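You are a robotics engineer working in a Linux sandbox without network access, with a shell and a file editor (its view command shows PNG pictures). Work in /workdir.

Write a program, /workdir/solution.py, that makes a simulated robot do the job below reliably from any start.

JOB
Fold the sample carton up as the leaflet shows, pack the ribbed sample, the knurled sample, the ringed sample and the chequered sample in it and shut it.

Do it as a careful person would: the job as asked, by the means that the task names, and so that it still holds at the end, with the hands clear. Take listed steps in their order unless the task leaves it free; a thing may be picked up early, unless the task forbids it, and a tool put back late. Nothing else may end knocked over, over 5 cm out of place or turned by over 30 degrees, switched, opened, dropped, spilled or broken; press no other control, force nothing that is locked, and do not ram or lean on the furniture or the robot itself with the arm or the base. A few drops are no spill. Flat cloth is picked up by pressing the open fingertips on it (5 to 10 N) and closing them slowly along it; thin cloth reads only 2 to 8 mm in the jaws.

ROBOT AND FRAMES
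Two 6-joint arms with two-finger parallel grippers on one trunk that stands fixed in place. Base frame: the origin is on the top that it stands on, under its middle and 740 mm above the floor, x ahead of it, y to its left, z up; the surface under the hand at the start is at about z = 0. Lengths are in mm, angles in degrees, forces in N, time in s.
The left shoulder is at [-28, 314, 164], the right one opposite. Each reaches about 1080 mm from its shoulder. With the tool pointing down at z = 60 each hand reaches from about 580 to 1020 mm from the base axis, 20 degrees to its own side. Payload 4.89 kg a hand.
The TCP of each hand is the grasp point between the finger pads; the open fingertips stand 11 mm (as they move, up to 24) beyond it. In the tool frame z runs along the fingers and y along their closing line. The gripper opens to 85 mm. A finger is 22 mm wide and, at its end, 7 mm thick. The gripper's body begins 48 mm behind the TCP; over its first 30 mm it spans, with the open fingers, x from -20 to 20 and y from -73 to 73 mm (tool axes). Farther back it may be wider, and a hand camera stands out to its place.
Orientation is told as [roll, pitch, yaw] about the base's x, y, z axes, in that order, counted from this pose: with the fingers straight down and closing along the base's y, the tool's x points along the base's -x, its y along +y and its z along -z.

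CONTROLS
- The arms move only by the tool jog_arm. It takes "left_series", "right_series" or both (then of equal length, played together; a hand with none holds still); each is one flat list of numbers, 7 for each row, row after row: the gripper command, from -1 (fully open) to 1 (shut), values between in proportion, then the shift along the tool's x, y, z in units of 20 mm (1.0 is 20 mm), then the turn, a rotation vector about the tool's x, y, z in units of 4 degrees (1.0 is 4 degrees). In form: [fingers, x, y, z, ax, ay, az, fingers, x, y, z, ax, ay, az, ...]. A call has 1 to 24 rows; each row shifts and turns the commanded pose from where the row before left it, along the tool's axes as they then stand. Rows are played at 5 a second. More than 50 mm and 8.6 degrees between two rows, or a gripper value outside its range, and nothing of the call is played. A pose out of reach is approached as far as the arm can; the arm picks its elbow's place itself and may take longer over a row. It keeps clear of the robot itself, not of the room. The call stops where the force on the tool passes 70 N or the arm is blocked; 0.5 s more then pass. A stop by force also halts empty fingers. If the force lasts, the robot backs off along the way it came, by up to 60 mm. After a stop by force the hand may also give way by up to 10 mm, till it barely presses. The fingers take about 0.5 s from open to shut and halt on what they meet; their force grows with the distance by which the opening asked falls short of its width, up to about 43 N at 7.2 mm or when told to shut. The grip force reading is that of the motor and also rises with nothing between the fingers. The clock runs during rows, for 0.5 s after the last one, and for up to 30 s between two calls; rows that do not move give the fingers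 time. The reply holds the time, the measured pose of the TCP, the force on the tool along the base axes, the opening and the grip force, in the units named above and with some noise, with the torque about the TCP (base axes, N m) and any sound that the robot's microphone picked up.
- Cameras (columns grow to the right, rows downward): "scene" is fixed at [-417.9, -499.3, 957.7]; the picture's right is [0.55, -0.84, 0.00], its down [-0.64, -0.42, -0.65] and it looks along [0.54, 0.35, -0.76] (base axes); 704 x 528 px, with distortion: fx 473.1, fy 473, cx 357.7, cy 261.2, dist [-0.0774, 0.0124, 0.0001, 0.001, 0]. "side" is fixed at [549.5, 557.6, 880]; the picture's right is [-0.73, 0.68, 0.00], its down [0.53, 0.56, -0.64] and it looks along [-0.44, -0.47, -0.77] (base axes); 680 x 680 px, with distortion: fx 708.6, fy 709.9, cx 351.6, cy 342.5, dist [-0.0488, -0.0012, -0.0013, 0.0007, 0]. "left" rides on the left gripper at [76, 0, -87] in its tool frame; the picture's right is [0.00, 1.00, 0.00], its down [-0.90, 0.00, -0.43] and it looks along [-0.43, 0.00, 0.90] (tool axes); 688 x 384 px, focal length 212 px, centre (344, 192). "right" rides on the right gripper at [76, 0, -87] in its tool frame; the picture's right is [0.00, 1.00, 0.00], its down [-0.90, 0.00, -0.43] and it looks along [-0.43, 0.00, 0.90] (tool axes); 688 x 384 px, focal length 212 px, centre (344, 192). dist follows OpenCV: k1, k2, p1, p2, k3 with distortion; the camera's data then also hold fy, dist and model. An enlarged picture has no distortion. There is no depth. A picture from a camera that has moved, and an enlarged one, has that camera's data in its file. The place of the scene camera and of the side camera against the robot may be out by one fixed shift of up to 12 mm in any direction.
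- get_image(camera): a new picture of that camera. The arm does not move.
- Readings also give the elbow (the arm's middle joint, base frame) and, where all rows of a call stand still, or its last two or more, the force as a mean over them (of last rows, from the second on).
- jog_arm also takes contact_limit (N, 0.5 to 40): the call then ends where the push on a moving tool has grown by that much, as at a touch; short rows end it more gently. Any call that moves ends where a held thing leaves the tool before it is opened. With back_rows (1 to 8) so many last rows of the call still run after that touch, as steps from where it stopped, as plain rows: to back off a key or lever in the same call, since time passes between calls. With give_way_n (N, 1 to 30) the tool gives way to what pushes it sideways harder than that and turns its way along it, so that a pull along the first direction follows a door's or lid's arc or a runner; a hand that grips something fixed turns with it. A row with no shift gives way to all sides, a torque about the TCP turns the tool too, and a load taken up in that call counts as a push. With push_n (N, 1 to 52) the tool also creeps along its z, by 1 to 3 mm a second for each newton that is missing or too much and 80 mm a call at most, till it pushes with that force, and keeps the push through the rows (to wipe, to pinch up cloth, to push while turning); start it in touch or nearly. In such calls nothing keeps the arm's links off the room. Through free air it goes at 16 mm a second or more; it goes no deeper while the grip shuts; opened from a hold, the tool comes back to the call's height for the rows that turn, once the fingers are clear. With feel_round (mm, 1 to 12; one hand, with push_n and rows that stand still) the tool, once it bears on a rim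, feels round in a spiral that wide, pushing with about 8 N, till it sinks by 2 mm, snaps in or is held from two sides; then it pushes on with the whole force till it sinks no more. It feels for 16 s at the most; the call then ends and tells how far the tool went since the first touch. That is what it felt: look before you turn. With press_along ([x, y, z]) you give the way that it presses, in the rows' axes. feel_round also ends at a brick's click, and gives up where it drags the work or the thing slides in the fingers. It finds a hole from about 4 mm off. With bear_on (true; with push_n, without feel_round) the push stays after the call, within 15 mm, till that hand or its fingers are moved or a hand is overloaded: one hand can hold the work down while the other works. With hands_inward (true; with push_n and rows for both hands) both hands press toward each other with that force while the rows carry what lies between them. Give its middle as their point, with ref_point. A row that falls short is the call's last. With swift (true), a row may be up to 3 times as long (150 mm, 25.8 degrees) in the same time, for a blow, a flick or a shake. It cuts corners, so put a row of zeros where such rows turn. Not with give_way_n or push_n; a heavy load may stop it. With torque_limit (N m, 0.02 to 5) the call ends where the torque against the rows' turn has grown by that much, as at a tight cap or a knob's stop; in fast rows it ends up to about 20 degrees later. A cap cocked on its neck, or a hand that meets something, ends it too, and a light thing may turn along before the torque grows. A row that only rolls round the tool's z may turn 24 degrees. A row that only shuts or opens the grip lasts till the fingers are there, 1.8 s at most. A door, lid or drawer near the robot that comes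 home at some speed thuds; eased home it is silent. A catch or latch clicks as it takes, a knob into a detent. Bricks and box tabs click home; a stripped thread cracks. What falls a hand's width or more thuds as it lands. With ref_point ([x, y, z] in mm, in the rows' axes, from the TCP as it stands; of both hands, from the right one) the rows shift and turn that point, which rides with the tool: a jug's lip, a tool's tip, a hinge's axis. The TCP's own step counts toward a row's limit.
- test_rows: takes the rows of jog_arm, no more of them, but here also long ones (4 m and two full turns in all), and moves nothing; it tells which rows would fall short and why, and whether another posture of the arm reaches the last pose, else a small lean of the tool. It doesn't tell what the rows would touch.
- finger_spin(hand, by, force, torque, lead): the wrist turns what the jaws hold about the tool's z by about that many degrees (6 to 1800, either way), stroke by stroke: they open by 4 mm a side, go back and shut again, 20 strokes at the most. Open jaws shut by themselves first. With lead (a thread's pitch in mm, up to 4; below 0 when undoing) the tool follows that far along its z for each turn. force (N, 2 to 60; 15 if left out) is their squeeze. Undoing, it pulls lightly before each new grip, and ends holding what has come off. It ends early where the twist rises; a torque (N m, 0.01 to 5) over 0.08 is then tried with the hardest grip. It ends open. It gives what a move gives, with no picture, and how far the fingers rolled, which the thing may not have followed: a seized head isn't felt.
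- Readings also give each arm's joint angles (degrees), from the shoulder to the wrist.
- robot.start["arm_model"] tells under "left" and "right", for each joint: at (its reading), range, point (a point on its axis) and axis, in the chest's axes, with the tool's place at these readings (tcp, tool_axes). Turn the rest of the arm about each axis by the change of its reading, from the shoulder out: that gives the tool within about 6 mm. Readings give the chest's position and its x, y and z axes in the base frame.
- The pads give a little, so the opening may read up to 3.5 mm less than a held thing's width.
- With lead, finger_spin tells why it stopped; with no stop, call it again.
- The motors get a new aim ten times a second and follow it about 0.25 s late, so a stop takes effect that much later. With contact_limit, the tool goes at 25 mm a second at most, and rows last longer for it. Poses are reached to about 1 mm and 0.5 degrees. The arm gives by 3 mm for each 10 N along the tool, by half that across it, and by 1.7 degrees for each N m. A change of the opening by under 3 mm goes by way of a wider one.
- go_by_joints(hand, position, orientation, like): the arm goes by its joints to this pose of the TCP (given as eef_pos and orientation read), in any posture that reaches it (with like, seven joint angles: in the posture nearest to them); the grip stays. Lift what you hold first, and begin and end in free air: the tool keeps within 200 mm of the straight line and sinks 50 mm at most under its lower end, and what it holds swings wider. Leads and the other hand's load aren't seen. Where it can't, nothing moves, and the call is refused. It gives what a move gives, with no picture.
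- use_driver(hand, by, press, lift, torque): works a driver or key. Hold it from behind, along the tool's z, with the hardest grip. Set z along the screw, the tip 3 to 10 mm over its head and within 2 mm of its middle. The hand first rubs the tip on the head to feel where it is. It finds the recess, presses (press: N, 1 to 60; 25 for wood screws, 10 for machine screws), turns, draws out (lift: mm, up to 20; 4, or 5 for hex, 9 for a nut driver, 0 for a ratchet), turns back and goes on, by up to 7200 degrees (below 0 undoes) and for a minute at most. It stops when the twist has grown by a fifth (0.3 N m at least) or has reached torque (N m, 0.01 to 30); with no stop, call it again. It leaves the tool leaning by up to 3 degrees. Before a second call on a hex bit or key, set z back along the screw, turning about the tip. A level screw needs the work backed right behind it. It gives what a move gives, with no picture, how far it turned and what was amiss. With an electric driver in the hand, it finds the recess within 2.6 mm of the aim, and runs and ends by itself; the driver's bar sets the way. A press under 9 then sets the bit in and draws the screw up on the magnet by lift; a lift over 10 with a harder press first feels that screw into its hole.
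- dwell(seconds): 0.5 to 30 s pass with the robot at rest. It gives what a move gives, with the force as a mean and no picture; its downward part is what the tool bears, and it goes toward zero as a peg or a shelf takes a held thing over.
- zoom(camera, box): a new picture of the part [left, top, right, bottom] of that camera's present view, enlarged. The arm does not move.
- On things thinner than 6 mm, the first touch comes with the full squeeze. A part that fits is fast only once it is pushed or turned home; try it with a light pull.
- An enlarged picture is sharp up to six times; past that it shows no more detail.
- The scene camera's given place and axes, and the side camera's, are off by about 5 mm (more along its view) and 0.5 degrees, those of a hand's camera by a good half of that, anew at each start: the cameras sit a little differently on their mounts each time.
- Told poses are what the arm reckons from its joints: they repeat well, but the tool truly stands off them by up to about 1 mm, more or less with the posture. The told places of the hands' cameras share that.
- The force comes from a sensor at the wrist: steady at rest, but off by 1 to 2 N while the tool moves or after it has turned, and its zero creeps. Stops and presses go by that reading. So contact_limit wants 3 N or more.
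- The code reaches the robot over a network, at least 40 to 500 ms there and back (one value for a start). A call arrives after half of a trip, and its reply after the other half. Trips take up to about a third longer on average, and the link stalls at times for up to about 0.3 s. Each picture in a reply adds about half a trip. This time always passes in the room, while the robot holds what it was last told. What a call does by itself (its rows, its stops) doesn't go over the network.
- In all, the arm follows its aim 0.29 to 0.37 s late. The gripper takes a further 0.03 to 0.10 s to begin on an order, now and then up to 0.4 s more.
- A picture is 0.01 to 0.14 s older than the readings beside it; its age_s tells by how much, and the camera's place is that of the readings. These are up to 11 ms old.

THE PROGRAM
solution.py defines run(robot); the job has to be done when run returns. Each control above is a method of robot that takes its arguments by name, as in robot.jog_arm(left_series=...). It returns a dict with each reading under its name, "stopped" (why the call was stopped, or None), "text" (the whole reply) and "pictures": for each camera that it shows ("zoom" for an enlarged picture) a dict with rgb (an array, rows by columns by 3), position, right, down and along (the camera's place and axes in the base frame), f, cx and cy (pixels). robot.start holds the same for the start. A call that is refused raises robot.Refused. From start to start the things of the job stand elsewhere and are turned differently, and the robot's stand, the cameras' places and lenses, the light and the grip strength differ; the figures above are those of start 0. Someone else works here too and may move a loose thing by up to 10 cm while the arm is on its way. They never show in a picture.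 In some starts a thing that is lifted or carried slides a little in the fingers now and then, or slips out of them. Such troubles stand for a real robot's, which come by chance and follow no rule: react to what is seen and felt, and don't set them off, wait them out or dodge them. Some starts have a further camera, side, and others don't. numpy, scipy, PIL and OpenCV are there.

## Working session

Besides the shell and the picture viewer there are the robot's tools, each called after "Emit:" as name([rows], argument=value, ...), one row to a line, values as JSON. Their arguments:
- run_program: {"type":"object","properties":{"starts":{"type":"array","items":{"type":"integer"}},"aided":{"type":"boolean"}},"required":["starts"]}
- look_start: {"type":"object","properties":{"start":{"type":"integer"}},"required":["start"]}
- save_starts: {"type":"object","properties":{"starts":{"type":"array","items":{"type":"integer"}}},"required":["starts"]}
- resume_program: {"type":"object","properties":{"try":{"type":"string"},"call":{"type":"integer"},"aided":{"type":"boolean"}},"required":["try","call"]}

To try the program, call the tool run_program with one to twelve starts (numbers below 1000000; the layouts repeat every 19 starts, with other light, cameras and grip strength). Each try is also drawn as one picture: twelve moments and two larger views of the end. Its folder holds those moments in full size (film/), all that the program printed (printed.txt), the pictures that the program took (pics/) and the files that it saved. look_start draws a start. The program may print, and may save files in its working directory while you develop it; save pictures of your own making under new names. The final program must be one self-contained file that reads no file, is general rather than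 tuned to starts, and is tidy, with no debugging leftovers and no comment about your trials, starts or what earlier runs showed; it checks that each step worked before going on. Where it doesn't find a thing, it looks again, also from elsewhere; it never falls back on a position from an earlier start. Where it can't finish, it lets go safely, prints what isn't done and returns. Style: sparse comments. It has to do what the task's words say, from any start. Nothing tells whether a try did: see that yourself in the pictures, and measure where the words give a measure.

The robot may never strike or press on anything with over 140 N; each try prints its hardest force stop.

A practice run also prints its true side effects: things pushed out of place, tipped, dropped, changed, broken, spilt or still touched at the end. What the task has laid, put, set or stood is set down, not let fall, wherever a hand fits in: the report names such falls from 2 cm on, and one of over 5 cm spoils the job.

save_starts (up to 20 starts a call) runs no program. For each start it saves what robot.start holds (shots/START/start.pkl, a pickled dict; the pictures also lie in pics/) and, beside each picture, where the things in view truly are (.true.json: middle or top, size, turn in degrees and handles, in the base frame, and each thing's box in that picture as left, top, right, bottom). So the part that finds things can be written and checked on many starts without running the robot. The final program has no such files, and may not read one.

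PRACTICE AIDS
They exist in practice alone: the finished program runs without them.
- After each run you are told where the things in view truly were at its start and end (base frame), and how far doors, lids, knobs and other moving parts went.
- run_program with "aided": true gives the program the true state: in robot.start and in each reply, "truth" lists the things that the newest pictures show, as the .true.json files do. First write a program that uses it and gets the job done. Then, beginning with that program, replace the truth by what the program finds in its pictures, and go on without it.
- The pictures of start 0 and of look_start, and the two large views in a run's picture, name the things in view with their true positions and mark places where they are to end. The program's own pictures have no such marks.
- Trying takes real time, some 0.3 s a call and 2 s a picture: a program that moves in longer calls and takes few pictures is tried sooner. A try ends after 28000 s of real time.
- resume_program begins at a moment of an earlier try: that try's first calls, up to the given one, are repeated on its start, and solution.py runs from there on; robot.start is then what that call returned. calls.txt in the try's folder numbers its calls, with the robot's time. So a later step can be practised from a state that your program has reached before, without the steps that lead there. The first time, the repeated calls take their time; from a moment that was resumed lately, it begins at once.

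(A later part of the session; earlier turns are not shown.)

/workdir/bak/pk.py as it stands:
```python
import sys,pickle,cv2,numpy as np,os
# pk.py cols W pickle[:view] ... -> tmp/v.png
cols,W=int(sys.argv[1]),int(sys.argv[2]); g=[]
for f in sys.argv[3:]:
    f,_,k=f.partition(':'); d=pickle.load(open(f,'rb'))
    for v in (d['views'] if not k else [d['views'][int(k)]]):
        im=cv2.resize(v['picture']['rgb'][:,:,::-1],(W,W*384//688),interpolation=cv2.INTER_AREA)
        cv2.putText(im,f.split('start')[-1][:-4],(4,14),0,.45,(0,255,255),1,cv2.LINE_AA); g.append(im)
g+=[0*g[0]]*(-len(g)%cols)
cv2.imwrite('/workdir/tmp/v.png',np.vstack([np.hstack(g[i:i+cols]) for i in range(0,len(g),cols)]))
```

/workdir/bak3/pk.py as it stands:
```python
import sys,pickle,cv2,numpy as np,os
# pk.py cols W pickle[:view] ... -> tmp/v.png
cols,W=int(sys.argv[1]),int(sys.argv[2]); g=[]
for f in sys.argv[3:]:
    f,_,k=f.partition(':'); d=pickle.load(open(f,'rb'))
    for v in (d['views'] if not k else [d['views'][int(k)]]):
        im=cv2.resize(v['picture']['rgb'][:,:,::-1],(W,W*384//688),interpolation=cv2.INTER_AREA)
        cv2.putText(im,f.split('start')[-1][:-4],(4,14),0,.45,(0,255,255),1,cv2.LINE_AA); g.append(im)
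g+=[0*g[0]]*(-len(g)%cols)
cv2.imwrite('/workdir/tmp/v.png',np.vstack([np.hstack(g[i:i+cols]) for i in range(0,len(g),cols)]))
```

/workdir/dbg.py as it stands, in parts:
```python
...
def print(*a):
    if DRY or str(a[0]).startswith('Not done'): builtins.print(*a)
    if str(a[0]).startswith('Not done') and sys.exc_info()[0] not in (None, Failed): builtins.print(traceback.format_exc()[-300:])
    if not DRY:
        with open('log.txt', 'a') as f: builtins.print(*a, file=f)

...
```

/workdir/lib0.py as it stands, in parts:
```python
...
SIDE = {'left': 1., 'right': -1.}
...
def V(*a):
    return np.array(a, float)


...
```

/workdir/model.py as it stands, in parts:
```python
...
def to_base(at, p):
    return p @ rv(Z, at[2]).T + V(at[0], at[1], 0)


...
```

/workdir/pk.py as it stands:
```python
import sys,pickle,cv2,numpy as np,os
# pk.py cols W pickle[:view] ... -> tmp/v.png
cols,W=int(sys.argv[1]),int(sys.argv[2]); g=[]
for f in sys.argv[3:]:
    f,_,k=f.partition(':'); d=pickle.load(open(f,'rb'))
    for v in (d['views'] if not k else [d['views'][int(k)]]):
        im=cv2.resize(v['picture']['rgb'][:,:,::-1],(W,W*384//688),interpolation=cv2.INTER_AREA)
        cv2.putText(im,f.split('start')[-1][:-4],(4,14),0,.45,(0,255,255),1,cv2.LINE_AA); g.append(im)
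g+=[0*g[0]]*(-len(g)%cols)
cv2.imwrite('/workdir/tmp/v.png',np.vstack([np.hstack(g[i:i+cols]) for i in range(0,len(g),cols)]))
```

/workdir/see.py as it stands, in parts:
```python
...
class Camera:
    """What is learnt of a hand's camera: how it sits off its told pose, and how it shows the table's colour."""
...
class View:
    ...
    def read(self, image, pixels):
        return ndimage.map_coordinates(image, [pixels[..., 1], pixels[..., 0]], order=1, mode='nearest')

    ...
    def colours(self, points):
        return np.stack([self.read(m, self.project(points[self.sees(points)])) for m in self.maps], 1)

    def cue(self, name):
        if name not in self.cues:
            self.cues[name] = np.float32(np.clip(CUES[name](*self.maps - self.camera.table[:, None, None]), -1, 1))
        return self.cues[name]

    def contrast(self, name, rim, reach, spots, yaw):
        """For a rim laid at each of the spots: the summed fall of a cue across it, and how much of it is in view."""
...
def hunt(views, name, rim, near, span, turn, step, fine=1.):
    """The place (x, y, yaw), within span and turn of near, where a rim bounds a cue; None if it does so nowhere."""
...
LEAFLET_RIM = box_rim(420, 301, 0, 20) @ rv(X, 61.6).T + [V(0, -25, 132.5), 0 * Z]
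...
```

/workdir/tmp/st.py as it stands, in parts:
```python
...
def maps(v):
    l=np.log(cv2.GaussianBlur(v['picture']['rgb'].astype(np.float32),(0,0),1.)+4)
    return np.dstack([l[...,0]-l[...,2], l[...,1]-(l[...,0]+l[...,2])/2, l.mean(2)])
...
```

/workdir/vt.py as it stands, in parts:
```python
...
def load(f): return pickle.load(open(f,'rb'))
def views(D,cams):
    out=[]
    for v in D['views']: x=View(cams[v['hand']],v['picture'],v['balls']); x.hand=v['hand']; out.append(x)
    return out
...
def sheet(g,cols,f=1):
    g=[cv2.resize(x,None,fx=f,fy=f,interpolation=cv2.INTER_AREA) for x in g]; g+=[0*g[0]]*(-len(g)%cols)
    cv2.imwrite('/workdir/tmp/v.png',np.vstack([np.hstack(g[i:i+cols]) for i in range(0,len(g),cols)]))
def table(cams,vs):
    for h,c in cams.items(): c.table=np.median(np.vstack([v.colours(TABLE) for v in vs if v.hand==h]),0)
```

```bash
cd /workdir; awk '/> raise_lid/{f=1} f' runs/063_start67/log.txt | grep -vE "sample (ribbed|knurled|ringed|chequered)" | cut -c1-200 | sed -n '9,32p'; echo ...; grep -n "shut_lid" runs/063_start67/log.txt | head -2;  sed -n '178,192p' runs/063_start67/log.txt | cut -c1-220; echo; echo == 70; awk '/> raise_lid/{f=1} f' runs/063_start70/log.txt | grep -E "look|plan|hover|Trying" | cut -c1-200
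```

```text
[420 t950] look l 0.97 [101.  165.   41.6] moved [ 1. -0.  0.] err [ 0.  -1.  -0.4] wt=80/90 bw=17/16 lid=-3/-2 Fmax 4 cpu 3
[420 t950] plan back right [101.  165.   41.6] cost 0 room 7 legs 1 cpu 0
  > raise_lid right {'left': ([-45.0, 30.0, 6.0], [-0.4, 0.4, -0.9]), 'right': ([-74.0, -240.0, 65.0], [0.0, 0.0, -1.0])}
    ~ 429 l [-45, 30, 6] F[-2, 7, 39] w0.0 r [-75, -241, 26] F[-2, -4, 2] w3.2   
   STOP 430 stopped in row 20 (left hand): the force on the tool passed its limit at 70 N (the reading
    ~ 430 l [-43, 30, 7] F[2, -1, 3] w0.0 r [-75, -85, 155] F[-2, -3, 1] w3.2 MOVED [ 5.  2. -2.] bw=90 lid=-8 stopped in row 20 (left hand): the force on the to
Trying again: stopped in row 20 (left hand): the force on the tool passed its limit at 70 N (the readings are from after the stop); the commanded pose is now the measured one
[439 t990] look l 0.99 [102.6 168.7  40.1] moved [ 2.  4. -2.] err [-0.4 -1.3  0.1] wt=80/90 bw=24/22 lid=-19/-17 Fmax 5 cpu 3
[439 t990] plan back right [102.6 168.7  40.1] cost 30 room 14 legs 1 cpu 0
  > raise_lid right {'left': ([45.0, 30.0, 2.0], [0.0, 0.3, -1.0]), 'right': ([-74.0, -224.0, 61.0], [-0.0, -0.5, -0.9])}
    ~ 449 l [45, 29, 2] F[0, 8, 39] w0.0 r [-74, -245, 26] F[1, -1, 0] w3.2  lid=-18 
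    ~ 450 l [46, 29, 2] F[4, 7, 40] w0.0 r [-75, -63, 153] F[-7, -25, 10] w3.2 MOVED [ 2. -1. -0.] lid=6 
    ~ 452 l [47, 29, 3] F[8, 7, 40] w0.0 r [-74, -140, 184] F[0, 0, 0] w30.1 MOVED [ 3. -1. -1.] bw=35 
[457 t1041] look l 0.96 [104.3 168.1  39.3] moved [ 2. -1. -1.] err [-0.7 -0.9  0.3] wt=80/90 bw=35/35 lid=-6/-6 Fmax 27 cpu 4
[457 t1041] plan ribbed right [104.3 168.1  39.3] [ 0.  0. -1.] legs 1 cpu 0
    ~ 460 l [465, 100, 309] F[0, 0, 1] w0.0 r [-147, -441, 77] F[-1, 0, -1] w64.0   
    ~ 462 r [-148, -444, 36] F[-1, 0, 0] w64.0   
    ~ 463 r [-147, -444, 14] F[0, 0, 0] w64.0   
    ~ 464 r [-147, -444, 9] F[1, 0, 1] w46.1   
    ~ 465 r [-147, -443, 29] F[1, 0, -1] w46.1   
    ~ 468 r [-40, -9, 80] F[0, 1, 0] w46.1   
    ~ 470 r [-40, -9, 35] F[1, 0, 0] w46.1   
    ~ 471 r [-41, -9, 5] F[0, 1, 0] w46.1   stopped in row 17 (right hand): the force on the t
    ~ 472 r [-41, -9, 8] F[0, 1, 0] w53.8   
...
183:  > shut_lid right {'left': ([-55.0, 83.0, 56.0], [0.5, -0.5, -0.7]), 'right': ([36.0, -311.0, 53.0], [0.2, 0.5, -0.9])}
193:  > shut_lid right {'left': ([-28.0, 83.0, 56.0], [0.5, -0.5, -0.7]), 'right': ([-25.0, -322.0, 24.0], [0.0, 0.5, -0.9])}
[557 t1237]   sample ribbed True [-44.2  -8.4   3. ] err [ 0.5  1.4 -0.1  0. ]
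[557 t1237]   sample knurled True [-12.9  46.2   3. ] err [-0.   1.9 -0.1  0. ]
[557 t1237]   sample ringed False [41.4  4.4  3. ] err [ 0.6  2.7 -0.1  0. ]
[557 t1237]   sample chequered True [ 10.7 -51.2   3. ] err [-0.   0.4 -0.1  0. ]
[557 t1237] plan lid right [147.5  68.9  23.9] cost 15 room 11 legs 1 cpu 0
  > shut_lid right {'left': ([-55.0, 83.0, 56.0], [0.5, -0.5, -0.7]), 'right': ([36.0, -311.0, 53.0], [0.2, 0.5, -0.9])}
   STOP 566 stopped in row 24 (right hand): the force on the tool passed its limit at 81 N (the readin
    ~ 566 l [-56, 87, 56] F[0, 4, 4] w0.0 r [43, -79, 108] F[2, -3, 4] w74.2 MOVED [2. 7. 3.] llw=82 lid=95 lf=-132 rlw=90 stopped in row 24 (right hand): the force on the t
Trying again: stopped in row 24 (right hand): the force on the tool passed its limit at 81 N (the readings are from after the stop); the commanded pose is now the measured one
[572 t1266] look l 0.75 [146.7  70.9  24.8] moved [-1.  2.  1.] err [ 0.7 -0.1 -0.2] bw=13/26 lid=42/46 lf=52/-71 Fmax 6 cpu 3
[573 t1266] look l 0.81 [146.5  70.3  24.7] moved [-1.  1.  1.] err [ 0.5 -0.7 -0.3] bw=27/26 lid=51/46 lf=-30/-71 rlw=73/90 Fmax 0 cpu 4
[576 t1276] look l 0.97 [146.4  70.7  24.6] moved [-0.  0. -0.] err [ 0.4 -0.3 -0.4] wt=80/90 bw=27/26 lid=46/46 lf=-73/-71 Fmax 2 cpu 4
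[576 t1276] plan lid right [166.4  70.7  39.6] cost 0 room 26 legs 3 cpu 0
[587 t1298] look l 1.00 [166.5  69.2  38.9] moved [ 0. -2. -1.] err [ 0.5  0.2 -0.1] wt=80/89 bw=26/25 lid=45/46 lf=-74/-71 Fmax 3 cpu 4
[587 t1298] plan lid right [166.5  69.2  38.9] cost 0 room 26 legs 1 cpu 0

== 70
[411 t940] look l 0.98 [144.5 181.5   7.2] moved [-1. -1. -1.] err [-0.5 -0.5  0.2] bw=35/36 lid=-0/-1 Fmax 6 cpu 3
[411 t940] plan ribbed right [164.5 161.5   7.2] [ 0.  0. -1.] legs 2 cpu 0
[422 t962] look l 0.97 [165.8 161.4   7.2] moved [ 1. -0. -0.] err [-0.2 -0.6  0.2]  Fmax 2 cpu 0
[422 t962] plan ribbed right [165.8 161.4   7.2] [ 0.  0. -1.] legs 1 cpu 0
[444 t1010] look l 0.98 [165.7 162.7   7.1] moved [-0.  1. -0.] err [-0.3  0.7  0.1]  Fmax 5 cpu 0
[444 t1010] plan knurled right [165.7 162.7   7.1] [-0.5  0.  -0.9] legs 1 cpu 0
[464 t1049] look r 0.99 [165.8 163.3   7.2] moved [0. 1. 0.] err [-0.2  1.3  0.2]  Fmax 5 cpu 0
[464 t1049] plan ringed right [165.8 143.3   7.2] [ 0.  -0.3 -1. ] legs 2 cpu 0
[475 t1068] look l 1.00 [167.1 142.1   7.2] moved [ 1. -1.  0.] err [ 0.1 -0.9  0.2]  Fmax 3 cpu 0
[475 t1068] plan ringed right [167.1 142.1   7.2] [ 0.  -0.3 -1. ] legs 1 cpu 0
[493 t1100] look r 0.99 [167.4 143.4   7.1] moved [ 0.  1. -0.] err [0.4 0.4 0.1]  Fmax 5 cpu 0
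[493 t1100] plan chequered right [167.4 143.4   7.1] [ 0.3 -0.  -1. ] legs 1 cpu 0
   hover 503 True [ 2.6 13.6 -0.1]
Trying again: the carton is not where it was
[514 t1140] look r 0.84 [170.8 150.1   7.3] moved [3. 7. 0.] err [ 0.8 -6.9  0.3] lid=-11/-3 Fmax 4 cpu 0
[517 t1144] plan knurled left [170.8 150.1   7.3] [ 0.   0.3 -1. ] legs 1 cpu 0
   hover 528 False [-0.8  6.9 -0.3]
[536 t1181] look r 0.95 [170.7 150.7   7.3] moved [-0.  1.  0.] err [ 0.7 -6.3  0.3] bw=31/23 lid=-13/-3 lf=70/54 Fmax 9 cpu 0
[536 t1181] plan chequered right [170.7 150.7   7.3] [ 0.5 -0.  -0.9] legs 1 cpu 0
   hover 547 False [-0.7  6.3 -0.3]
[555 t1215] look r 0.94 [170.9 150.1   7.3] moved [ 0. -1. -0.] err [ 0.9 -6.9  0.3] bw=30/23 lid=-12/-3 lf=71/54 Fmax 5 cpu 0
[555 t1215] plan lid right [ 80.9 160.1  37.3] cost 0 room 8 legs 10 cpu 4
   hover 558 False [-0.9  6.9 -0.3]
[566 t1242] look l 0.93 [ 82.3 160.2  37.2] moved [ 1.  0. -0.] err [ 5.3 -6.8  0.2] bw=29/23 lid=-10/-3 lf=70/54 Fmax 9 cpu 3
[566 t1242] plan lid right [ 82.3 160.2  37.2] cost 0 room 7 legs 1 cpu 2
   hover 571 True [-5.3  6.8 -0.2]
Trying again: the carton is not where it was
[579 t1270] look r 0.95 [ 81.7 162.4  37. ] moved [-1.  2. -0.] err [ 4.7 -4.6  0. ] bw=27/22 lid=-9/-3 lf=71/54 Fmax 5 cpu 4
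[579 t1270] plan lid right [ 61.7 182.4  37. ] cost 0 room 9 legs 3 cpu 2
   hover 583 False [-4.7  4.6 -0. ]
[591 t1296] look l 0.97 [ 57.7 187.2  36.4] moved [-4.  5. -1.] err [ 0.7  1.2 -0.6] bw=22/23 lid=-2/-3 lf=58/54 Fmax 6 cpu 3
Trying again: the arms cannot get at the lid
[594 t1309] look l 0.97 [ 57.4 186.9  36.5] moved [-0. -0.  0.] err [ 0.4  0.9 -0.5] bw=22/23 lid=-2/-3 lf=57/54 Fmax 5 cpu 4
Trying again: the arms cannot get at the lid
[597 t1322] look l 0.97 [ 57.7 187.   36.5] moved [0. 0. 0.] err [ 0.7  1.  -0.5] bw=22/23 lid=-3/-3 lf=58/54 Fmax 5 cpu 4
Trying again: the arms cannot get at the lid
[600 t1335] look l 0.97 [ 57.9 187.1  36.4] moved [ 0.  0. -0.] err [ 0.9  1.1 -0.6] bw=22/23 lid=-3/-3 lf=58/54 Fmax 5 cpu 3
Trying again: the arms cannot get at the lid
[603 t1347] look l 0.97 [ 57.5 187.1  36.5] moved [-0.  0.  0.] err [ 0.5  1.1 -0.5] bw=22/23 lid=-2/-3 lf=57/54 Fmax 6 cpu 4
Trying again: the arms cannot get at the lid
[606 t1360] look l 0.97 [ 57.6 186.8  36.5] moved [ 0. -0. -0.] err [ 0.6  0.8 -0.5] bw=22/23 lid=-3/-3 lf=58/54 Fmax 6 cpu 4
```

```bash
cd /workdir; sed -n '150,172p' runs/063_start70/log.txt | cut -c1-200; ls runs/063_start70/ | tr '\n' ' '; sed -n '490,512p' runs/063_start70/calls.txt | cut -c1-150; echo; awk '/> raise_lid/{f=1} f' runs/063_start67/log.txt | grep -E "look|plan|hover|Trying" | cut -c1-200 | sed -n '10,26p'
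```

```text
    ~ 488 r [38, 2, 8] F[0, 0, 1] w46.0   stopped in row 17 (right hand): the force on the t
    ~ 489 r [39, 2, 11] F[0, 0, 0] w53.8   
    ~ 490 r [39, 2, 86] F[0, 0, -1] w53.8   
[493 t1100] look r 0.99 [167.4 143.4   7.1] moved [ 0.  1. -0.] err [0.4 0.4 0.1]  Fmax 5 cpu 0
[493 t1100]   sample ribbed True [-41.9  -8.9   3. ] err [-0.1  2.4  0.1  0. ]
[493 t1100]   sample knurled True [-9.6 44.   3. ] err [ 2.4  0.9 -4.1  0. ]
[493 t1100]   sample ringed True [39.6  2.6  3. ] err [0.4 1.9 0.2 0. ]
  > pack_sample chequered {'left': ([280.0, 364.0, 310.0], [-0.0, 0.0, -1.0]), 'right': ([52.0, -93.0, 208.0], [-0.2, -0.0, -1.0])}
[493 t1100] plan chequered right [167.4 143.4   7.1] [ 0.3 -0.  -1. ] legs 1 cpu 0
    ~ 495 l [280, 364, 310] F[1, -4, 0] w0.0 r [-106, -324, 78] F[0, -2, -1] w64.0   
[496 t1105]   sample chequered True [ 102.8 -190.8  -28.3    7. ] err [-0.2  0.2 -0.3  0. ]
    ~ 497 r [-105, -324, 39] F[-1, -2, -1] w64.0 MOVED [ 1.  6. -0.]  
    ~ 498 r [-105, -324, 17] F[0, 0, 0] w64.0 MOVED [ 4. 13. -0.]  
    ~ 499 r [-104, -325, 12] F[0, 1, 0] w46.0 MOVED [ 4. 13. -0.]  
    ~ 500 r [-103, -325, 32] F[0, 1, -1] w46.0 MOVED [ 4. 13. -0.]  
    ~ 502 r [11, -54, 82] F[0, 0, 0] w46.0 MOVED [ 4. 13. -0.]  
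   hover 503 True [ 2.6 13.6 -0.1]
Trying again: the carton is not where it was
[514 t1140] look r 0.84 [170.8 150.1   7.3] moved [3. 7. 0.] err [ 0.8 -6.9  0.3] lid=-11/-3 Fmax 4 cpu 0
[514 t1140]   sample ribbed True [-42.4  -0.1   3. ] err [-1.2  2.6  1.4  0. ]
[514 t1140]   sample knurled True [-10.4  52.3   3. ] err [ 1.8  1.6 -3.9  0. ]
[514 t1140]   sample ringed True [39.6 10.   3. ] err [0.8 1.1 0.4 0. ]
[517 t1144]   sample chequered True [ 102.2 -189.8  -28.3    7. ] err [-0.8  2.2 -0.3  0. ]
calls.txt d009_stock.pkl d035_look.pkl d062_look.pkl d073_look.pkl d098_look.pkl d115_look.pkl d127_look.pkl d146_look.pkl d158_look.pkl d169_look.pkl d186_look.pkl d197_look.pkl d218_look.pkl d239_look.pkl d250_look.pkl d289_look.pkl d302_look.pkl d324_look.pkl d335_look.pkl d358_look.pkl d369_look.pkl d395_look.pkl d411_look.pkl d422_look.pkl d426_spot.pkl d444_look.pkl d448_spot.pkl d464_look.pkl d475_look.pkl d479_spot.pkl d493_look.pkl d496_spot.pkl d503_hover.pkl d514_look.pkl d517_spot.pkl d521_spot.pkl d528_hover.pkl d536_look.pkl d539_spot.pkl d547_hover.pkl d555_look.pkl d558_hover.pkl d566_look.pkl d571_hover.pkl d579_look.pkl d583_hover.pkl d591_look.pkl d594_look.pkl d597_look.pkl d600_look.pkl d603_look.pkl d606_look.pkl film film.png log.txt pics printed.txt solution.py 490 1097.7 s jog_arm
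491 1097.9 s test_rows
492 1100.5 s jog_arm
493 1100.7 s zoom
494 1101.3 s test_rows
495 1105.0 s jog_arm
496 1105.1 s get_image
497 1106.4 s jog_arm
498 1108.4 s jog_arm
499 1110.0 s jog_arm
500 1111.5 s jog_arm
501 1111.7 s test_rows
502 1116.8 s jog_arm
503 1116.9 s get_image
504 1117.3 s test_rows
505 1122.1 s jog_arm
506 1127.7 s jog_arm
507 1130.3 s jog_arm
508 1131.9 s jog_arm
509 1133.3 s jog_arm
510 1134.9 s jog_arm
511 1136.7 s jog_arm
512 1137.0 s test_rows

[457 t1041] look l 0.96 [104.3 168.1  39.3] moved [ 2. -1. -1.] err [-0.7 -0.9  0.3] wt=80/90 bw=35/35 lid=-6/-6 Fmax 27 cpu 4
[457 t1041] plan ribbed right [104.3 168.1  39.3] [ 0.  0. -1.] legs 1 cpu 0
[476 t1080] look r 0.96 [104.4 168.9  39.3] moved [ 0.  1. -0.] err [-0.6 -0.1  0.3] wt=80/90 Fmax 2 cpu 0
[476 t1080] plan knurled right [104.4 168.9  39.3] [ 0.  -0.5 -0.9] legs 1 cpu 0
[498 t1128] look l 0.96 [104.4 168.3  39.3] moved [ 0. -1.  0.] err [-0.6 -0.7  0.3] wt=80/90 Fmax 5 cpu 0
[498 t1128] plan ringed right [104.4 108.3  24.3] [ 0.  -0.5 -0.9] legs 4 cpu 1
[509 t1148] look l 1.00 [105.2 107.8  24.5] moved [ 1. -1.  0.] err [-0.8 -0.2 -0.5] wt=80/90 Fmax 1 cpu 0
[509 t1148] plan ringed right [105.2 107.8  24.5] [ 0.  -0.5 -0.9] legs 1 cpu 0
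[526 t1179] look r 1.00 [105.8 108.6  24.2] moved [ 1.  1. -0.] err [-0.2  0.6 -0.8] wt=80/90 Fmax 4 cpu 0
[526 t1179] plan chequered right [145.8  68.6  24.2] [-0.  -0.5 -0.9] legs 3 cpu 0
[538 t1201] look l 1.00 [147.6  69.   23.8] moved [ 2.  0. -0.] err [ 0.6 -0.  -0.2] wt=80/90 lf=-14/-6 Fmax 2 cpu 0
[538 t1201] plan chequered right [147.6  69.   23.8] [-0.  -0.5 -0.9] legs 1 cpu 0
[557 t1237] look l 1.00 [147.5  68.9  23.9] moved [-0. -0.  0.] err [ 0.5 -0.1 -0.1] wt=80/90 lf=-14/-6 Fmax 6 cpu 0
[557 t1237] plan lid right [147.5  68.9  23.9] cost 15 room 11 legs 1 cpu 0
Trying again: stopped in row 24 (right hand): the force on the tool passed its limit at 81 N (the readings are from after the stop); the commanded pose is now the measured one
[572 t1266] look l 0.75 [146.7  70.9  24.8] moved [-1.  2.  1.] err [ 0.7 -0.1 -0.2] bw=13/26 lid=42/46 lf=52/-71 Fmax 6 cpu 3
[573 t1266] look l 0.81 [146.5  70.3  24.7] moved [-1.  1.  1.] err [ 0.5 -0.7 -0.3] bw=27/26 lid=51/46 lf=-30/-71 rlw=73/90 Fmax 0 cpu 4
```

```bash
cd /workdir; cat kin.py; cat dry.py drys.sh
```

```text
# The arms

LIMITS = np.array([[-170, 170], [-95, 112], [2, 164], [-66, 273], [-170, 170], [-175, 175]], float)


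def arm_ik(h, P, R):
    """Elbow-up joint angles (N, 6), a reach mask and the link points for TCP poses."""
    s = SIDE[h]
    foot = V(60, 420 * s, 164)
    z = R[:, :, 2]
    w = P - z * 242
    r = np.hypot(w[:, 0] - foot[0], w[:, 1] - foot[1])
    a = np.arctan2(w[:, 1] - foot[1], w[:, 0] - foot[0]) + s * np.arcsin(134 / np.maximum(r, 135))
    d = np.stack([np.cos(a), np.sin(a), 0 * a], 1)
    n = np.stack([-d[:, 1], d[:, 0], 0 * a], 1)
    a5 = np.cross(z, n)
    a5 /= np.maximum(np.linalg.norm(a5, axis=1), 1e-6)[:, None]
    w1 = w - a5 * 100
    x, y = dot(w1 - foot, d), w1[:, 2] - foot[2]
    c = (x * x + y * y - 425 ** 2 - 392 ** 2) / (2 * 425 * 392)
    ok = (r > 136) & (abs(c) < 1)
    c = np.clip(c, -1, 1)
    q3 = np.arccos(c)
    q2 = np.arctan2(x, y) - np.arctan2(392 * np.sin(q3), 425 + 392 * c)
    q4 = q2 + q3 + np.pi / 2 - np.arctan2(dot(a5, d), a5[:, 2])
    q5 = np.arccos(np.clip(-s * dot(z, n), -1, 1))
    q6 = -s * np.arctan2(dot(R[:, :, 1], a5), -dot(R[:, :, 0], a5))
    q = np.degrees(np.stack([-s * a, q2, q3, q4, q5, q6], 1))
    q[:, 0] = (q[:, 0] + 180) % 360 - 180
    q[:, 3] = (q[:, 3] + 76) % 360 - 76
    elbow = foot + 425 * (d * np.sin(q2)[:, None] + Z * np.cos(q2)[:, None])
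    return q, ok, (foot + 0 * w, -s * n, elbow, w1, w, a5)


def arm_fk(h, q):
    s = SIDE[h]
    q1, q2, q3, q4, q5, q6 = np.radians(q).T[:, :, None]
    d = X * np.cos(q1) - Y * s * np.sin(q1)
    m = s * np.cross(d, Z)
    along = lambda a: d * np.sin(a) + Z * np.cos(a)
    a5 = along(q2 + q3 + np.pi / 2 - q4)
    z = m * np.cos(q5) + along(q2 + q3 + np.pi - q4) * np.sin(q5)
    x = -a5 * np.cos(q6) + s * np.cross(z, a5) * np.sin(q6)
    P = V(60, 420 * s, 164) + 425 * along(q2) + 392 * along(q2 + q3) + 134 * m + 100 * a5 + 242 * z
    return P, np.stack([x, np.cross(z, x), z], 2)


def tip_z(w):
    return np.interp(w, [0, 20, 42, 65, 85], [24, 23.6, 21.7, 17.3, 11])


def hand_balls(w):
    t, f, B = tip_z(w), w / 85, []
    for s in (-1, 1):
        B += [[0, s * (w / 2 + 2), t - 10, 11], [0, s * (w / 2 + 2), t - 26, 12], [0, s * (w / 2 + 17), t - 50, 17],
              [0, s * (39 + 27 * f), -45 - 18 * f, 15], [0, s * (53 + 11 * f), -64 - 21 * f, 14]]
    B += [[0, 0, -62, 20], [0, 22, -82, 22], [0, -22, -82, 22], [0, 0, -120, 39], [0, 0, -150, 39],
          [-43, 0, -103, 23], [78, 0, -102, 22], [52, 0, -117, 14]]
    return np.array(B, float)


def chain(a, b, r, n):
    t = np.linspace(0, 1, n)[:, None]
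    c = a[..., None, :] + (b - a)[..., None, :] * t
    return np.concatenate([c, np.full(c.shape[:-1] + (1,), r)], -1).astype(np.float32)


class Arm:
    """An arm at N poses, as rows of balls (x, y, z, radius)."""

    def __init__(self, h, P, R, w=0.):
        P, R = np.reshape(P, (-1, 3)), np.reshape(R, (-1, 3, 3))
        self.q, self.ok, (foot, m, e, w1, wc, a5) = arm_ik(h, P, R)
        z = R[:, :, 2]
        H = np.stack([hand_balls(x) for x in w]) if np.ndim(w) else hand_balls(w)[None]
        c = H[..., :3] @ R.transpose(0, 2, 1) + P[:, None]
        self.hand = np.concatenate([c, H[..., 3:] + 0 * c[..., :1]], -1).astype(np.float32)
        cat = lambda *a: np.concatenate(a, 1)
        self.root = cat(chain(foot - Z * 130, foot + Z * 15, 68, 4), chain(foot + m * 50, foot + m * 150, 74, 3),
                        chain(foot + m * 138, e + m * 138, 66, 9)[:, 1:])
        self.fore = cat(chain(e + m * 150, e + m * 75, 98, 1), chain(e + m * 75, e, 70, 2), chain(e + m * 7, w1 - m * 134, 55, 10)[:, 1:])
        self.wrist = cat(chain(w1 - m * 140, w1, 43, 4), chain(w1 + a5 * 45, wc, 43, 2), chain(wc - z * 20, wc + z * 65, 41, 3))
        self.end = cat(self.wrist, self.hand)
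        self.all = cat(self.root, self.fore, self.end)

    def room(self):
        """Millimetres to spare from the arm's own limits and links, the mast, the table and the wall behind it."""
        joints = np.minimum(self.q - LIMITS[:, 0], LIMITS[:, 1] - self.q).min(1)
        bent = np.minimum(self.q[:, 4], 180 - self.q[:, 4]) - 15
        r = np.min([4 * joints, 4 * bent, gap(self.end, self.root) - 25, gap(self.hand, self.fore) - 13,
                    gap(self.all[:, 7:], MAST), (self.wrist[..., 2] - self.wrist[..., 3]).min(1) - 10,
                    665 - (self.all[..., 0] + self.all[..., 3]).max(1)], 0)
        return np.where(self.ok, r, -200)


def gap(A, B):
    a, b = A[..., :3], np.swapaxes(B[..., :3], -1, -2)
    d2 = (a * a).sum(-1)[..., None] + (b * b).sum(-2)[..., None, :] - 2 * (a @ b)
    return (np.sqrt(np.maximum(d2, 0)) - A[..., 3:] - B[..., None, :, 3]).min((-1, -2))


def apart(A, B):
    """Room between the two arms; their thick links want more of it."""
    return np.min([gap(A.all, B.all), gap(A.end, B.all[:, :28]) - 12, gap(A.all[:, :28], B.end) - 12], 0)


MAST = np.vstack([chain(V(0, 0, 20), V(0, 0, 70), 47, 2), chain(V(-90, 0, 108), V(50, 0, 108), 32, 6),
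                  chain(V(0, 0, 120), V(-150, 0, 770), 25, 20), [(-120, 0, 830, 80)]])


def block_gap(B, block):
    """Distance of balls to a block (x, y, yaw, half length, half depth, height, run of its sloping front)."""
    x, y, yaw, hl, hd, top, run = block
    c, s = math.cos(math.radians(yaw)), math.sin(math.radians(yaw))
    dx, dy = B[..., 0] - x, B[..., 1] - y
    a, b, z = dx * c + dy * s, dy * c - dx * s, B[..., 2]
    out = np.maximum(abs(b) - hd, z - top)
    out = np.maximum(out, (z * run - (b + hd) * top) / math.hypot(top, run))
    side = abs(a) - hl
    d = np.where((out > 0) & (side > 0), np.hypot(out, side), np.maximum(out, side))
    return (d - B[..., 3]).min(-1)
import sys,pickle,numpy as np,json,glob
import solution as S
from scipy.spatial.transform import Rotation as Rot
R0=np.diag([-1.,1,-1])
class Fake:
    class Refused(Exception): pass
    def __init__(s,i):
        s.start=pickle.load(open(f'shots/{i}/start.pkl','rb')); s.r=dict(s.start); th={}
        for f in glob.glob(f'shots/{i}/pics/*.true.json'):
            for t in json.load(open(f))['things']: th[t['name']]=t
        s.start['truth']=s.r['truth']=list(th.values()); s.r['stopped']=None
    def jog_arm(s,**k):
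        r=dict(s.r); r['stopped']=None
        for h in ('left','right'):
            a=k.get(h+'_series')
            if not a: continue
            p=np.array(r[h+'_eef_pos']); R=Rot.from_euler('xyz',r[h+'_orientation'],degrees=True).as_matrix()@R0; a=np.reshape(a,(-1,7))
            assert len(a)<=24
            for x in a:
                assert np.linalg.norm(x[1:4])<2.5 and np.linalg.norm(x[4:])<2.15
                p=p+R@x[1:4]*20; R=R@Rot.from_rotvec(x[4:]*4,degrees=True).as_matrix()
            w=round((1-x[0])*42.5,1); w={0:2.8,7.5:9.7,36:46 if p[2]<400 and s.job.__dict__.get('packing') else 36}.get(w,w)
            r[h+'_eef_pos']=list(p); r[h+'_orientation']=list(Rot.from_matrix(R@R0).as_euler('xyz',degrees=True)); r[h+'_grip_width']=w
        r['heard']='click, click'; r['text']=''; r['time_s']=round(r['time_s']+.2*max(len(k.get(h+'_series',[])) for h in ('left','right'))/7+.8,1); s.r=r; return r
    def get_image(s,camera): return s.start
    def zoom(s,camera,box): return dict(s.start,pictures={'zoom':s.start['pictures'][camera]})
    def dwell(s,seconds): s.r['time_s']+=seconds; return s.r
    def test_rows(s,**k): return dict(text='')
S.DRY=True
S.Cell.bear=lambda b,*a:(np.zeros(3),4.)
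f=Fake(int(sys.argv[1]))
def survey(b):
    b.place = S.pl(b.robot.start); b.blocks = list(min(S.LAYS, key=lambda l: np.abs(S.V(*l[0]) - b.place).sum())[1])
    for n in S.SAMPLES: t = b.robot.known[n + ' sample']; b.samples[n] = S.V(*t['centre'][:2], t['yaw'], t['foot_top_z'][0])
    b.overview(0*S.Z); b.look()
def look(b): b.go_look(S.to_base(b.place, b.shape.rim))
_sd=S.Cell.set_down
def set_down(b):
    h=b.loaded; R=b.at[h].R[0]; b.samples[b.cur]=S.V(*b.at[h].tip[0,:2], np.degrees(np.arctan2(R[1,1],R[0,1])), 3); _sd(b)
S.Cell.set_down=set_down; S.wrap(S.Job,'pack_sample',before=lambda b,n:setattr(b,'cur',n))
S.wrap(S.Job,'shut_lid',after=lambda b,*a:setattr(b,'shut',1))
_l=look
def look(b):
    if getattr(b,'shut',0): b.shape=b.shape.but(S.STANCES['lid'][-1])
    b.shape=b.shape.but({k:np.float64(v)+.01 for k,v in b.shape.folds.items()}); _l(b)
S.Eyes.survey=survey; S.Eyes.look=look; S.Eyes.picture=lambda b,*a:None; S.Job.confirm=lambda b,*a:None; S.Eyes.find_sample=lambda b,*a:True
S.wrap(S.Job,'survey',before=lambda b:setattr(f,'job',b)); S.wrap(S.Job,'pack',before=lambda b:setattr(b,'packing',1),after=lambda b,r:setattr(b,'packing',0))
import os; os.chdir('tmp'); N=sys.argv[1]
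job=S.Job(S.Spy(f)); f.job=job; steps=list(job.steps().items()); k0=int(sys.argv[2]) if len(sys.argv)>2 else 0; k1=int(sys.argv[3]) if len(sys.argv)>3 else 99
if k0:
    st,f.r=pickle.load(open(f'dry/{N}_{k0}.pkl','rb')); job.__dict__.update(st)
try:
    for k,(title,step) in list(enumerate(steps))[k0:k1]:
        step(); pickle.dump(({k:v for k,v in job.__dict__.items() if k!='robot'},f.r),open(f'dry/{N}_{k+1}.pkl','wb'))
except S.Failed as e: print('Not done',title,e)
print('END',round(f.r['time_s']))
# drys.sh "layouts" [from [to]]
export OMP_NUM_THREADS=1 OPENBLAS_NUM_THREADS=1
echo $1 | tr ' ' '\n' | timeout 575 xargs -P2 -I{} sh -c "python3 dry.py {} $2 $3 > tmp/dry/{}.txt 2>&1"
for i in $1; do echo "$i: carries $(grep -c 'legs [2-9]\|legs 1[0-9]' tmp/dry/$i.txt) minroom $(grep -o 'room [-0-9]*' tmp/dry/$i.txt | sort -k2 -n | head -1) $(grep -h 'again\|Not done\|Error\|END' tmp/dry/$i.txt | cut -c1-90 | uniq -c | tr -s ' ' | tr '\n' '|')"; done
```

```bash
cd /workdir; cat runs/063_start76/log.txt | cut -c1-200; python3 pk.py 2 600 runs/063_start76/d009_stock.pkl 2>&1 | tail -1; ls runs/063_start76
```

```text
[10 t15] stock False [[500, 0, 0]] cpu 0
[16 t22] stock False [[500, 0, 0]] cpu 1
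[24 t37] stock False [[500, 0, 0]] cpu 1
[32 t52] stock False [[500, 0, 0]] cpu 2
Not done: find the carton and the samples; fold up the sides; turn in the ears; raise the front wall; roll the front wall over; crease the flap; crease the wings; raise the back wall; pack the samples
END 32 
FileNotFoundError: [Errno 2] No such file or directory: 'runs/063_start76/d009_stock.pkl'
calls.txt
d010_stock.pkl
d016_stock.pkl
d024_stock.pkl
d032_stock.pkl
film
film.png
log.txt
pics
printed.txt
solution.py
```

```bash
cd /workdir; python3 pk.py 2 600 runs/063_start76/d010_stock.pkl; cat > tmp/s2.py <<'E'
exec(open('/workdir/vt.py').read())
import builtins
for f in sorted(glob.glob('runs/06[23]_start*/d0[01]*_stock.pkl')):
    D=load(f); cams={h:Camera() for h in SIDE}
    if 'cams' in D:
        for h,(e,t) in D['cams'].items(): cams[h].error,cams[h].table=e,t
    vs=views(D,cams); table(cams,vs)
    t=D['known'].get('leaflet') or [v for k,v in D['known'].items() if 'leaf' in k][0]
    if '76' in f: print(t)
    L=hunt(vs,'paper',LEAFLET_RIM,V(400,0,-90),(200,400),90,20,3)
    print(f[5:24],L,t['centre'],t['yaw'],{h:c.table.round(2).tolist() for h,c in cams.items()})
E
OMP_NUM_THREADS=1 python3 tmp/s2.py
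```

```text
062_start55/d009_st [470.  105.  -90.9] [465.0, 109.0, 133.0] -91.0 {'left': [0.2199999988079071, 0.05000000074505806, 4.820000171661377], 'right': [0.23999999463558197, 0.029999999329447746, 4.75]}
062_start56/d009_st [457.5 110.  -77.2] [450.0, 109.0, 133.0] -78.0 {'left': [0.28999999165534973, 0.029999999329447746, 4.730000019073486], 'right': [0.20000000298023224, 0.029999999329447746, 4.760000228881836]}
062_start57/d010_st [407.5 182.5 -99.4] [410.0, 187.0, 133.0] -100.0 {'left': [0.12999999523162842, 0.019999999552965164, 4.690000057220459], 'right': [0.10000000149011612, 0.009999999776482582, 4.739999771118164]}
062_start58/d009_st [ 477.5   70.  -103.6] [478.0, 70.0, 133.0] -104.0 {'left': [0.18000000715255737, 0.029999999329447746, 4.820000171661377], 'right': [0.23999999463558197, 0.019999999552965164, 4.989999771118164]}
062_start59/d009_st [450.   85.  -79.8] [449.0, 85.0, 133.0] -80.0 {'left': [0.23999999463558197, 0.0, 4.789999961853027], 'right': [0.23000000417232513, 0.009999999776482582, 4.71999979019165]}
062_start60/d010_st [420.  102.5 -80.6] [425.0, 103.0, 133.0] -81.0 {'left': [0.17000000178813934, 0.029999999329447746, 4.820000171661377], 'right': [0.1599999964237213, 0.03999999910593033, 4.78000020980835]}
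062_start61/d010_st [452.5 117.5 -88.3] [454.0, 118.0, 133.0] -88.0 {'left': [0.25, 0.03999999910593033, 4.920000076293945], 'right': [0.27000001072883606, 0.019999999552965164, 4.820000171661377]}
062_start62/d009_st [482.5  75.  -91.7] [480.0, 76.0, 133.0] -91.0 {'left': [0.1899999976158142, 0.029999999329447746, 4.989999771118164], 'right': [0.23999999463558197, 0.019999999552965164, 4.840000152587891]}
062_start63/d009_st [455.  102.5 -85.7] [453.0, 102.0, 133.0] -86.0 {'left': [0.2199999988079071, 0.029999999329447746, 4.730000019073486], 'right': [0.1599999964237213, 0.029999999329447746, 4.880000114440918]}
062_start64/d010_st [ 380.    35.  -100.2] [385.0, 34.0, 133.0] -100.0 {'left': [0.25999999046325684, 0.019999999552965164, 4.78000020980835], 'right': [0.25, 0.019999999552965164, 4.820000171661377]}
062_start65/d010_st [400.  140.  -83.2] [400.0, 143.0, 133.0] -83.0 {'left': [0.11999999731779099, 0.05000000074505806, 4.869999885559082], 'right': [0.10999999940395355, 0.03999999910593033, 4.800000190734863]}
062_start66/d009_st [465. 120. -90.] [461.0, 125.0, 133.0] -90.0 {'left': [0.23000000417232513, 0.029999999329447746, 4.849999904632568], 'right': [0.25999999046325684, 0.009999999776482582, 4.909999847412109]}
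063_start67/d010_st [442.5  67.5 -71.2] [443.0, 68.0, 133.0] -72.0 {'left': [0.25, 0.019999999552965164, 4.96999979019165], 'right': [0.1899999976158142, 0.029999999329447746, 4.980000019073486]}
063_start68/d009_st [445.   90.  -88.3] [443.0, 93.0, 133.0] -88.0 {'left': [0.15000000596046448, 0.029999999329447746, 4.809999942779541], 'right': [0.1899999976158142, 0.019999999552965164, 4.739999771118164]}
063_start69/d009_st [497.5  87.5 -75.5] [492.0, 83.0, 133.0] -75.0 {'left': [0.1899999976158142, 0.009999999776482582, 4.909999847412109], 'right': [0.25999999046325684, 0.019999999552965164, 4.929999828338623]}
063_start70/d009_st [385.  105.  -96.8] [390.0, 105.0, 133.0] -97.0 {'left': [0.2800000011920929, 0.029999999329447746, 4.920000076293945], 'right': [0.18000000715255737, 0.03999999910593033, 4.889999866485596]}
063_start71/d009_st [ 440.   112.5 -100.2] [437.0, 119.0, 133.0] -100.0 {'left': [0.25999999046325684, 0.03999999910593033, 4.710000038146973], 'right': [0.27000001072883606, 0.029999999329447746, 4.690000057220459]}
063_start72/d009_st [425.  120.  -76.4] [426.0, 121.0, 133.0] -77.0 {'left': [0.23000000417232513, 0.019999999552965164, 4.75], 'right': [0.25, 0.019999999552965164, 4.730000019073486]}
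063_start73/d009_st [457.5  17.5 -98.5] [453.0, 14.0, 133.0] -99.0 {'left': [0.20999999344348907, 0.019999999552965164, 4.96999979019165], 'right': [0.2199999988079071, 0.029999999329447746, 4.949999809265137]}
063_start74/d009_st [462.5 107.5 -90.9] [465.0, 109.0, 133.0] -91.0 {'left': [0.17000000178813934, 0.029999999329447746, 4.96999979019165], 'right': [0.1899999976158142, 0.029999999329447746, 4.920000076293945]}
063_start75/d009_st [452.5 105.  -78.9] [450.0, 109.0, 133.0] -78.0 {'left': [0.38999998569488525, -0.019999999552965164, 4.75], 'right': [0.1899999976158142, 0.009999999776482582, 4.809999942779541]}
{'name': 'sample carton leaflet', 'centre': [410.0, 188.0, 133.0], 'size': [420.0, 193.0, 265.0], 'yaw': -100.0, 'tilt': 0, 'foot_top_z': [0.0, 265.0]}
063_start76/d010_st None [410.0, 188.0, 133.0] -100.0 {'left': [0.07999999821186066, 0.029999999329447746, 4.900000095367432], 'right': [0.07999999821186066, 0.029999999329447746, 4.889999866485596]}
{'name': 'sample carton leaflet', 'centre': [410.0, 188.0, 133.0], 'size': [420.0, 193.0, 265.0], 'yaw': -100.0, 'tilt': 0, 'foot_top_z': [0.0, 265.0]}
063_start76/d016_st None [410.0, 188.0, 133.0] -100.0 {'left': [0.07999999821186066, 0.029999999329447746, 4.869999885559082], 'right': [0.07999999821186066, 0.029999999329447746, 4.829999923706055]}
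063_start77/d009_st [ 475.    65.  -103.6] [478.0, 69.0, 133.0] -104.0 {'left': [0.2199999988079071, 0.019999999552965164, 4.920000076293945], 'right': [0.1899999976158142, 0.019999999552965164, 4.96999979019165]}
063_start78/d010_st [450.   85.  -78.9] [449.0, 85.0, 133.0] -80.0 {'left': [0.18000000715255737, 0.009999999776482582, 4.949999809265137], 'right': [0.14000000059604645, 0.0, 5.059999942779541]}
```

View /workdir/tmp/v.png

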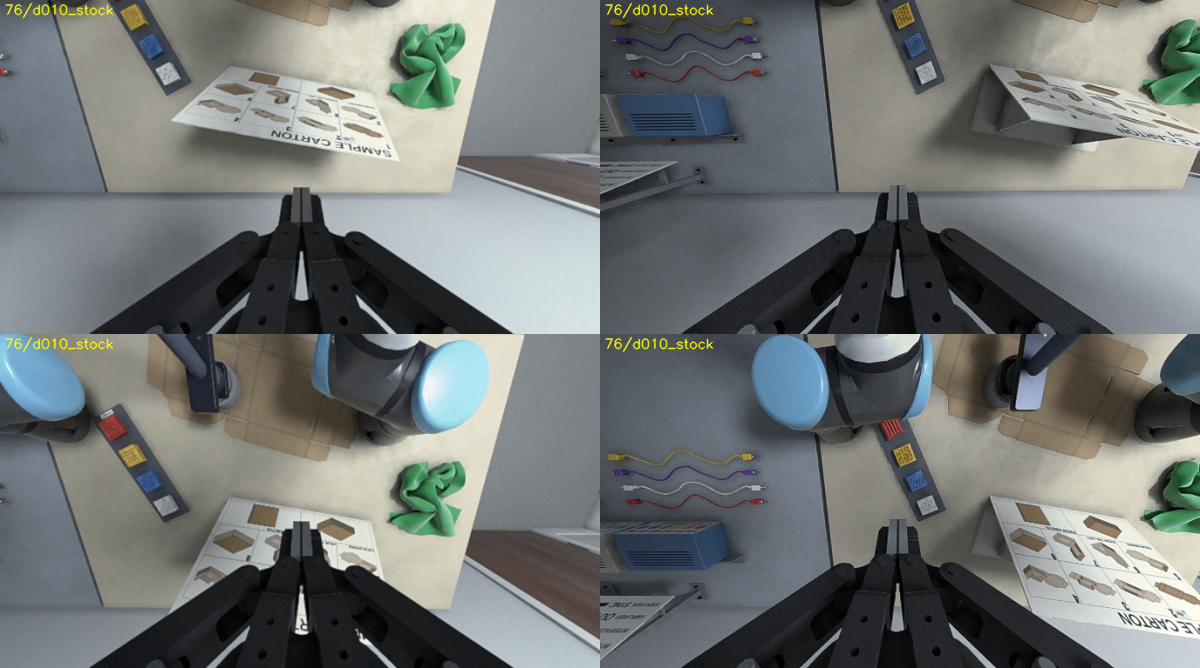

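```bash
cd /workdir; cat > tmp/s3.py <<'E'
exec(open('/workdir/vt.py').read())
g=[]
for f in sorted(glob.glob('runs/06[23]_start*/d0[01][09]_stock.pkl')):
    D=load(f); cams={h:Camera() for h in SIDE}
    vs=views(D,cams); table(cams,vs)
    t=[v for k,v in D['known'].items() if 'leaf' in k][0]; at=(*t['centre'][:2],t['yaw'])
    p=to_base(at,LEAFLET_RIM[:,0]-8*LEAFLET_RIM[:,1])
    out=[]
    for v in vs[:2]:
        c=v.colours(p)-v.camera.table; out.append(np.percentile(c,[25,50,75],axis=0).T.round(2).tolist())
    tot=np.sum([v.contrast('paper',LEAFLET_RIM,2,V(*at[:2],0)[None],at[2]) for v in vs],0)[:,0]
    print(f[9:16],'%.2f'%cams['left'].table[0],'%.2f'%(tot[0]/tot[1]),str([[round(x,2) for x in r] for r in out[0]]))
    if '76' in f: g=[np.uint8(np.repeat((v.cue('paper')[...,None]+1)*127,3,2)) for v in vs[:2]]+[np.uint8(np.repeat(np.clip((v.maps[0]-v.camera.table[0])[...,None]*500+128,0,255),3,2)) for v in vs[:2]]
sheet(g,2,.8)
E
OMP_NUM_THREADS=1 python3 tmp/s3.py
```

```text
start55 0.22 0.46 [[-0.12, -0.11, -0.1], [-0.02, -0.02, -0.01], [0.26, 0.39, 0.53]]
start56 0.29 0.40 [[-0.12, -0.09, -0.06], [-0.02, -0.01, -0.01], [0.09, 0.26, 0.37]]
start57 0.13 0.48 [[-0.11, -0.1, -0.09], [-0.02, -0.02, -0.01], [0.17, 0.34, 0.49]]
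start58 0.18 0.52 [[-0.11, -0.1, -0.09], [-0.02, -0.01, -0.01], [0.36, 0.48, 0.55]]
start59 0.24 0.56 [[-0.12, -0.11, -0.1], [-0.02, -0.02, -0.02], [0.16, 0.23, 0.31]]
start60 0.17 0.46 [[-0.12, -0.11, -0.1], [-0.02, -0.01, -0.01], [0.23, 0.31, 0.4]]
start61 0.25 0.51 [[-0.11, -0.1, -0.1], [-0.02, -0.02, -0.02], [0.19, 0.23, 0.25]]
start62 0.19 0.45 [[-0.1, -0.09, -0.09], [-0.01, -0.01, -0.01], [0.31, 0.36, 0.41]]
start63 0.22 0.50 [[-0.11, -0.1, -0.07], [-0.02, -0.02, -0.01], [0.19, 0.39, 0.46]]
start64 0.26 0.39 [[-0.12, -0.11, -0.1], [-0.02, -0.01, -0.01], [0.18, 0.35, 0.41]]
start65 0.12 0.46 [[-0.11, -0.11, -0.11], [-0.02, -0.02, -0.01], [0.33, 0.39, 0.43]]
start66 0.23 0.51 [[-0.12, -0.11, -0.09], [-0.02, -0.02, -0.01], [0.19, 0.27, 0.43]]
start67 0.25 0.57 [[-0.11, -0.09, -0.08], [-0.02, -0.01, -0.01], [0.09, 0.2, 0.29]]
start68 0.15 0.47 [[-0.11, -0.1, -0.08], [-0.02, -0.01, -0.01], [0.23, 0.32, 0.36]]
start69 0.19 0.49 [[-0.11, -0.1, -0.09], [-0.02, -0.02, -0.01], [0.11, 0.18, 0.22]]
start70 0.28 0.40 [[-0.11, -0.11, -0.1], [-0.02, -0.01, -0.01], [0.1, 0.29, 0.44]]
start71 0.26 0.31 [[-0.12, -0.1, -0.08], [-0.02, -0.02, -0.01], [0.19, 0.33, 0.43]]
start72 0.23 0.54 [[-0.13, -0.12, -0.12], [-0.02, -0.02, -0.02], [0.26, 0.31, 0.4]]
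start73 0.21 0.38 [[-0.11, -0.08, -0.05], [-0.01, -0.01, -0.01], [-0.05, 0.08, 0.39]]
start74 0.17 0.46 [[-0.11, -0.1, -0.1], [-0.01, -0.01, -0.01], [0.38, 0.46, 0.52]]
start75 0.39 0.47 [[-0.13, -0.11, -0.1], [-0.02, -0.02, -0.01], [0.2, 0.27, 0.4]]
start76 0.08 0.34 [[-0.1, -0.08, -0.05], [-0.01, -0.01, -0.0], [0.27, 0.39, 0.49]]
start77 0.22 0.40 [[-0.1, -0.09, -0.07], [-0.01, -0.01, -0.01], [0.25, 0.4, 0.47]]
start78 0.18 0.48 [[-0.11, -0.09, -0.08], [-0.02, -0.01, -0.01], [0.11, 0.21, 0.36]]
```

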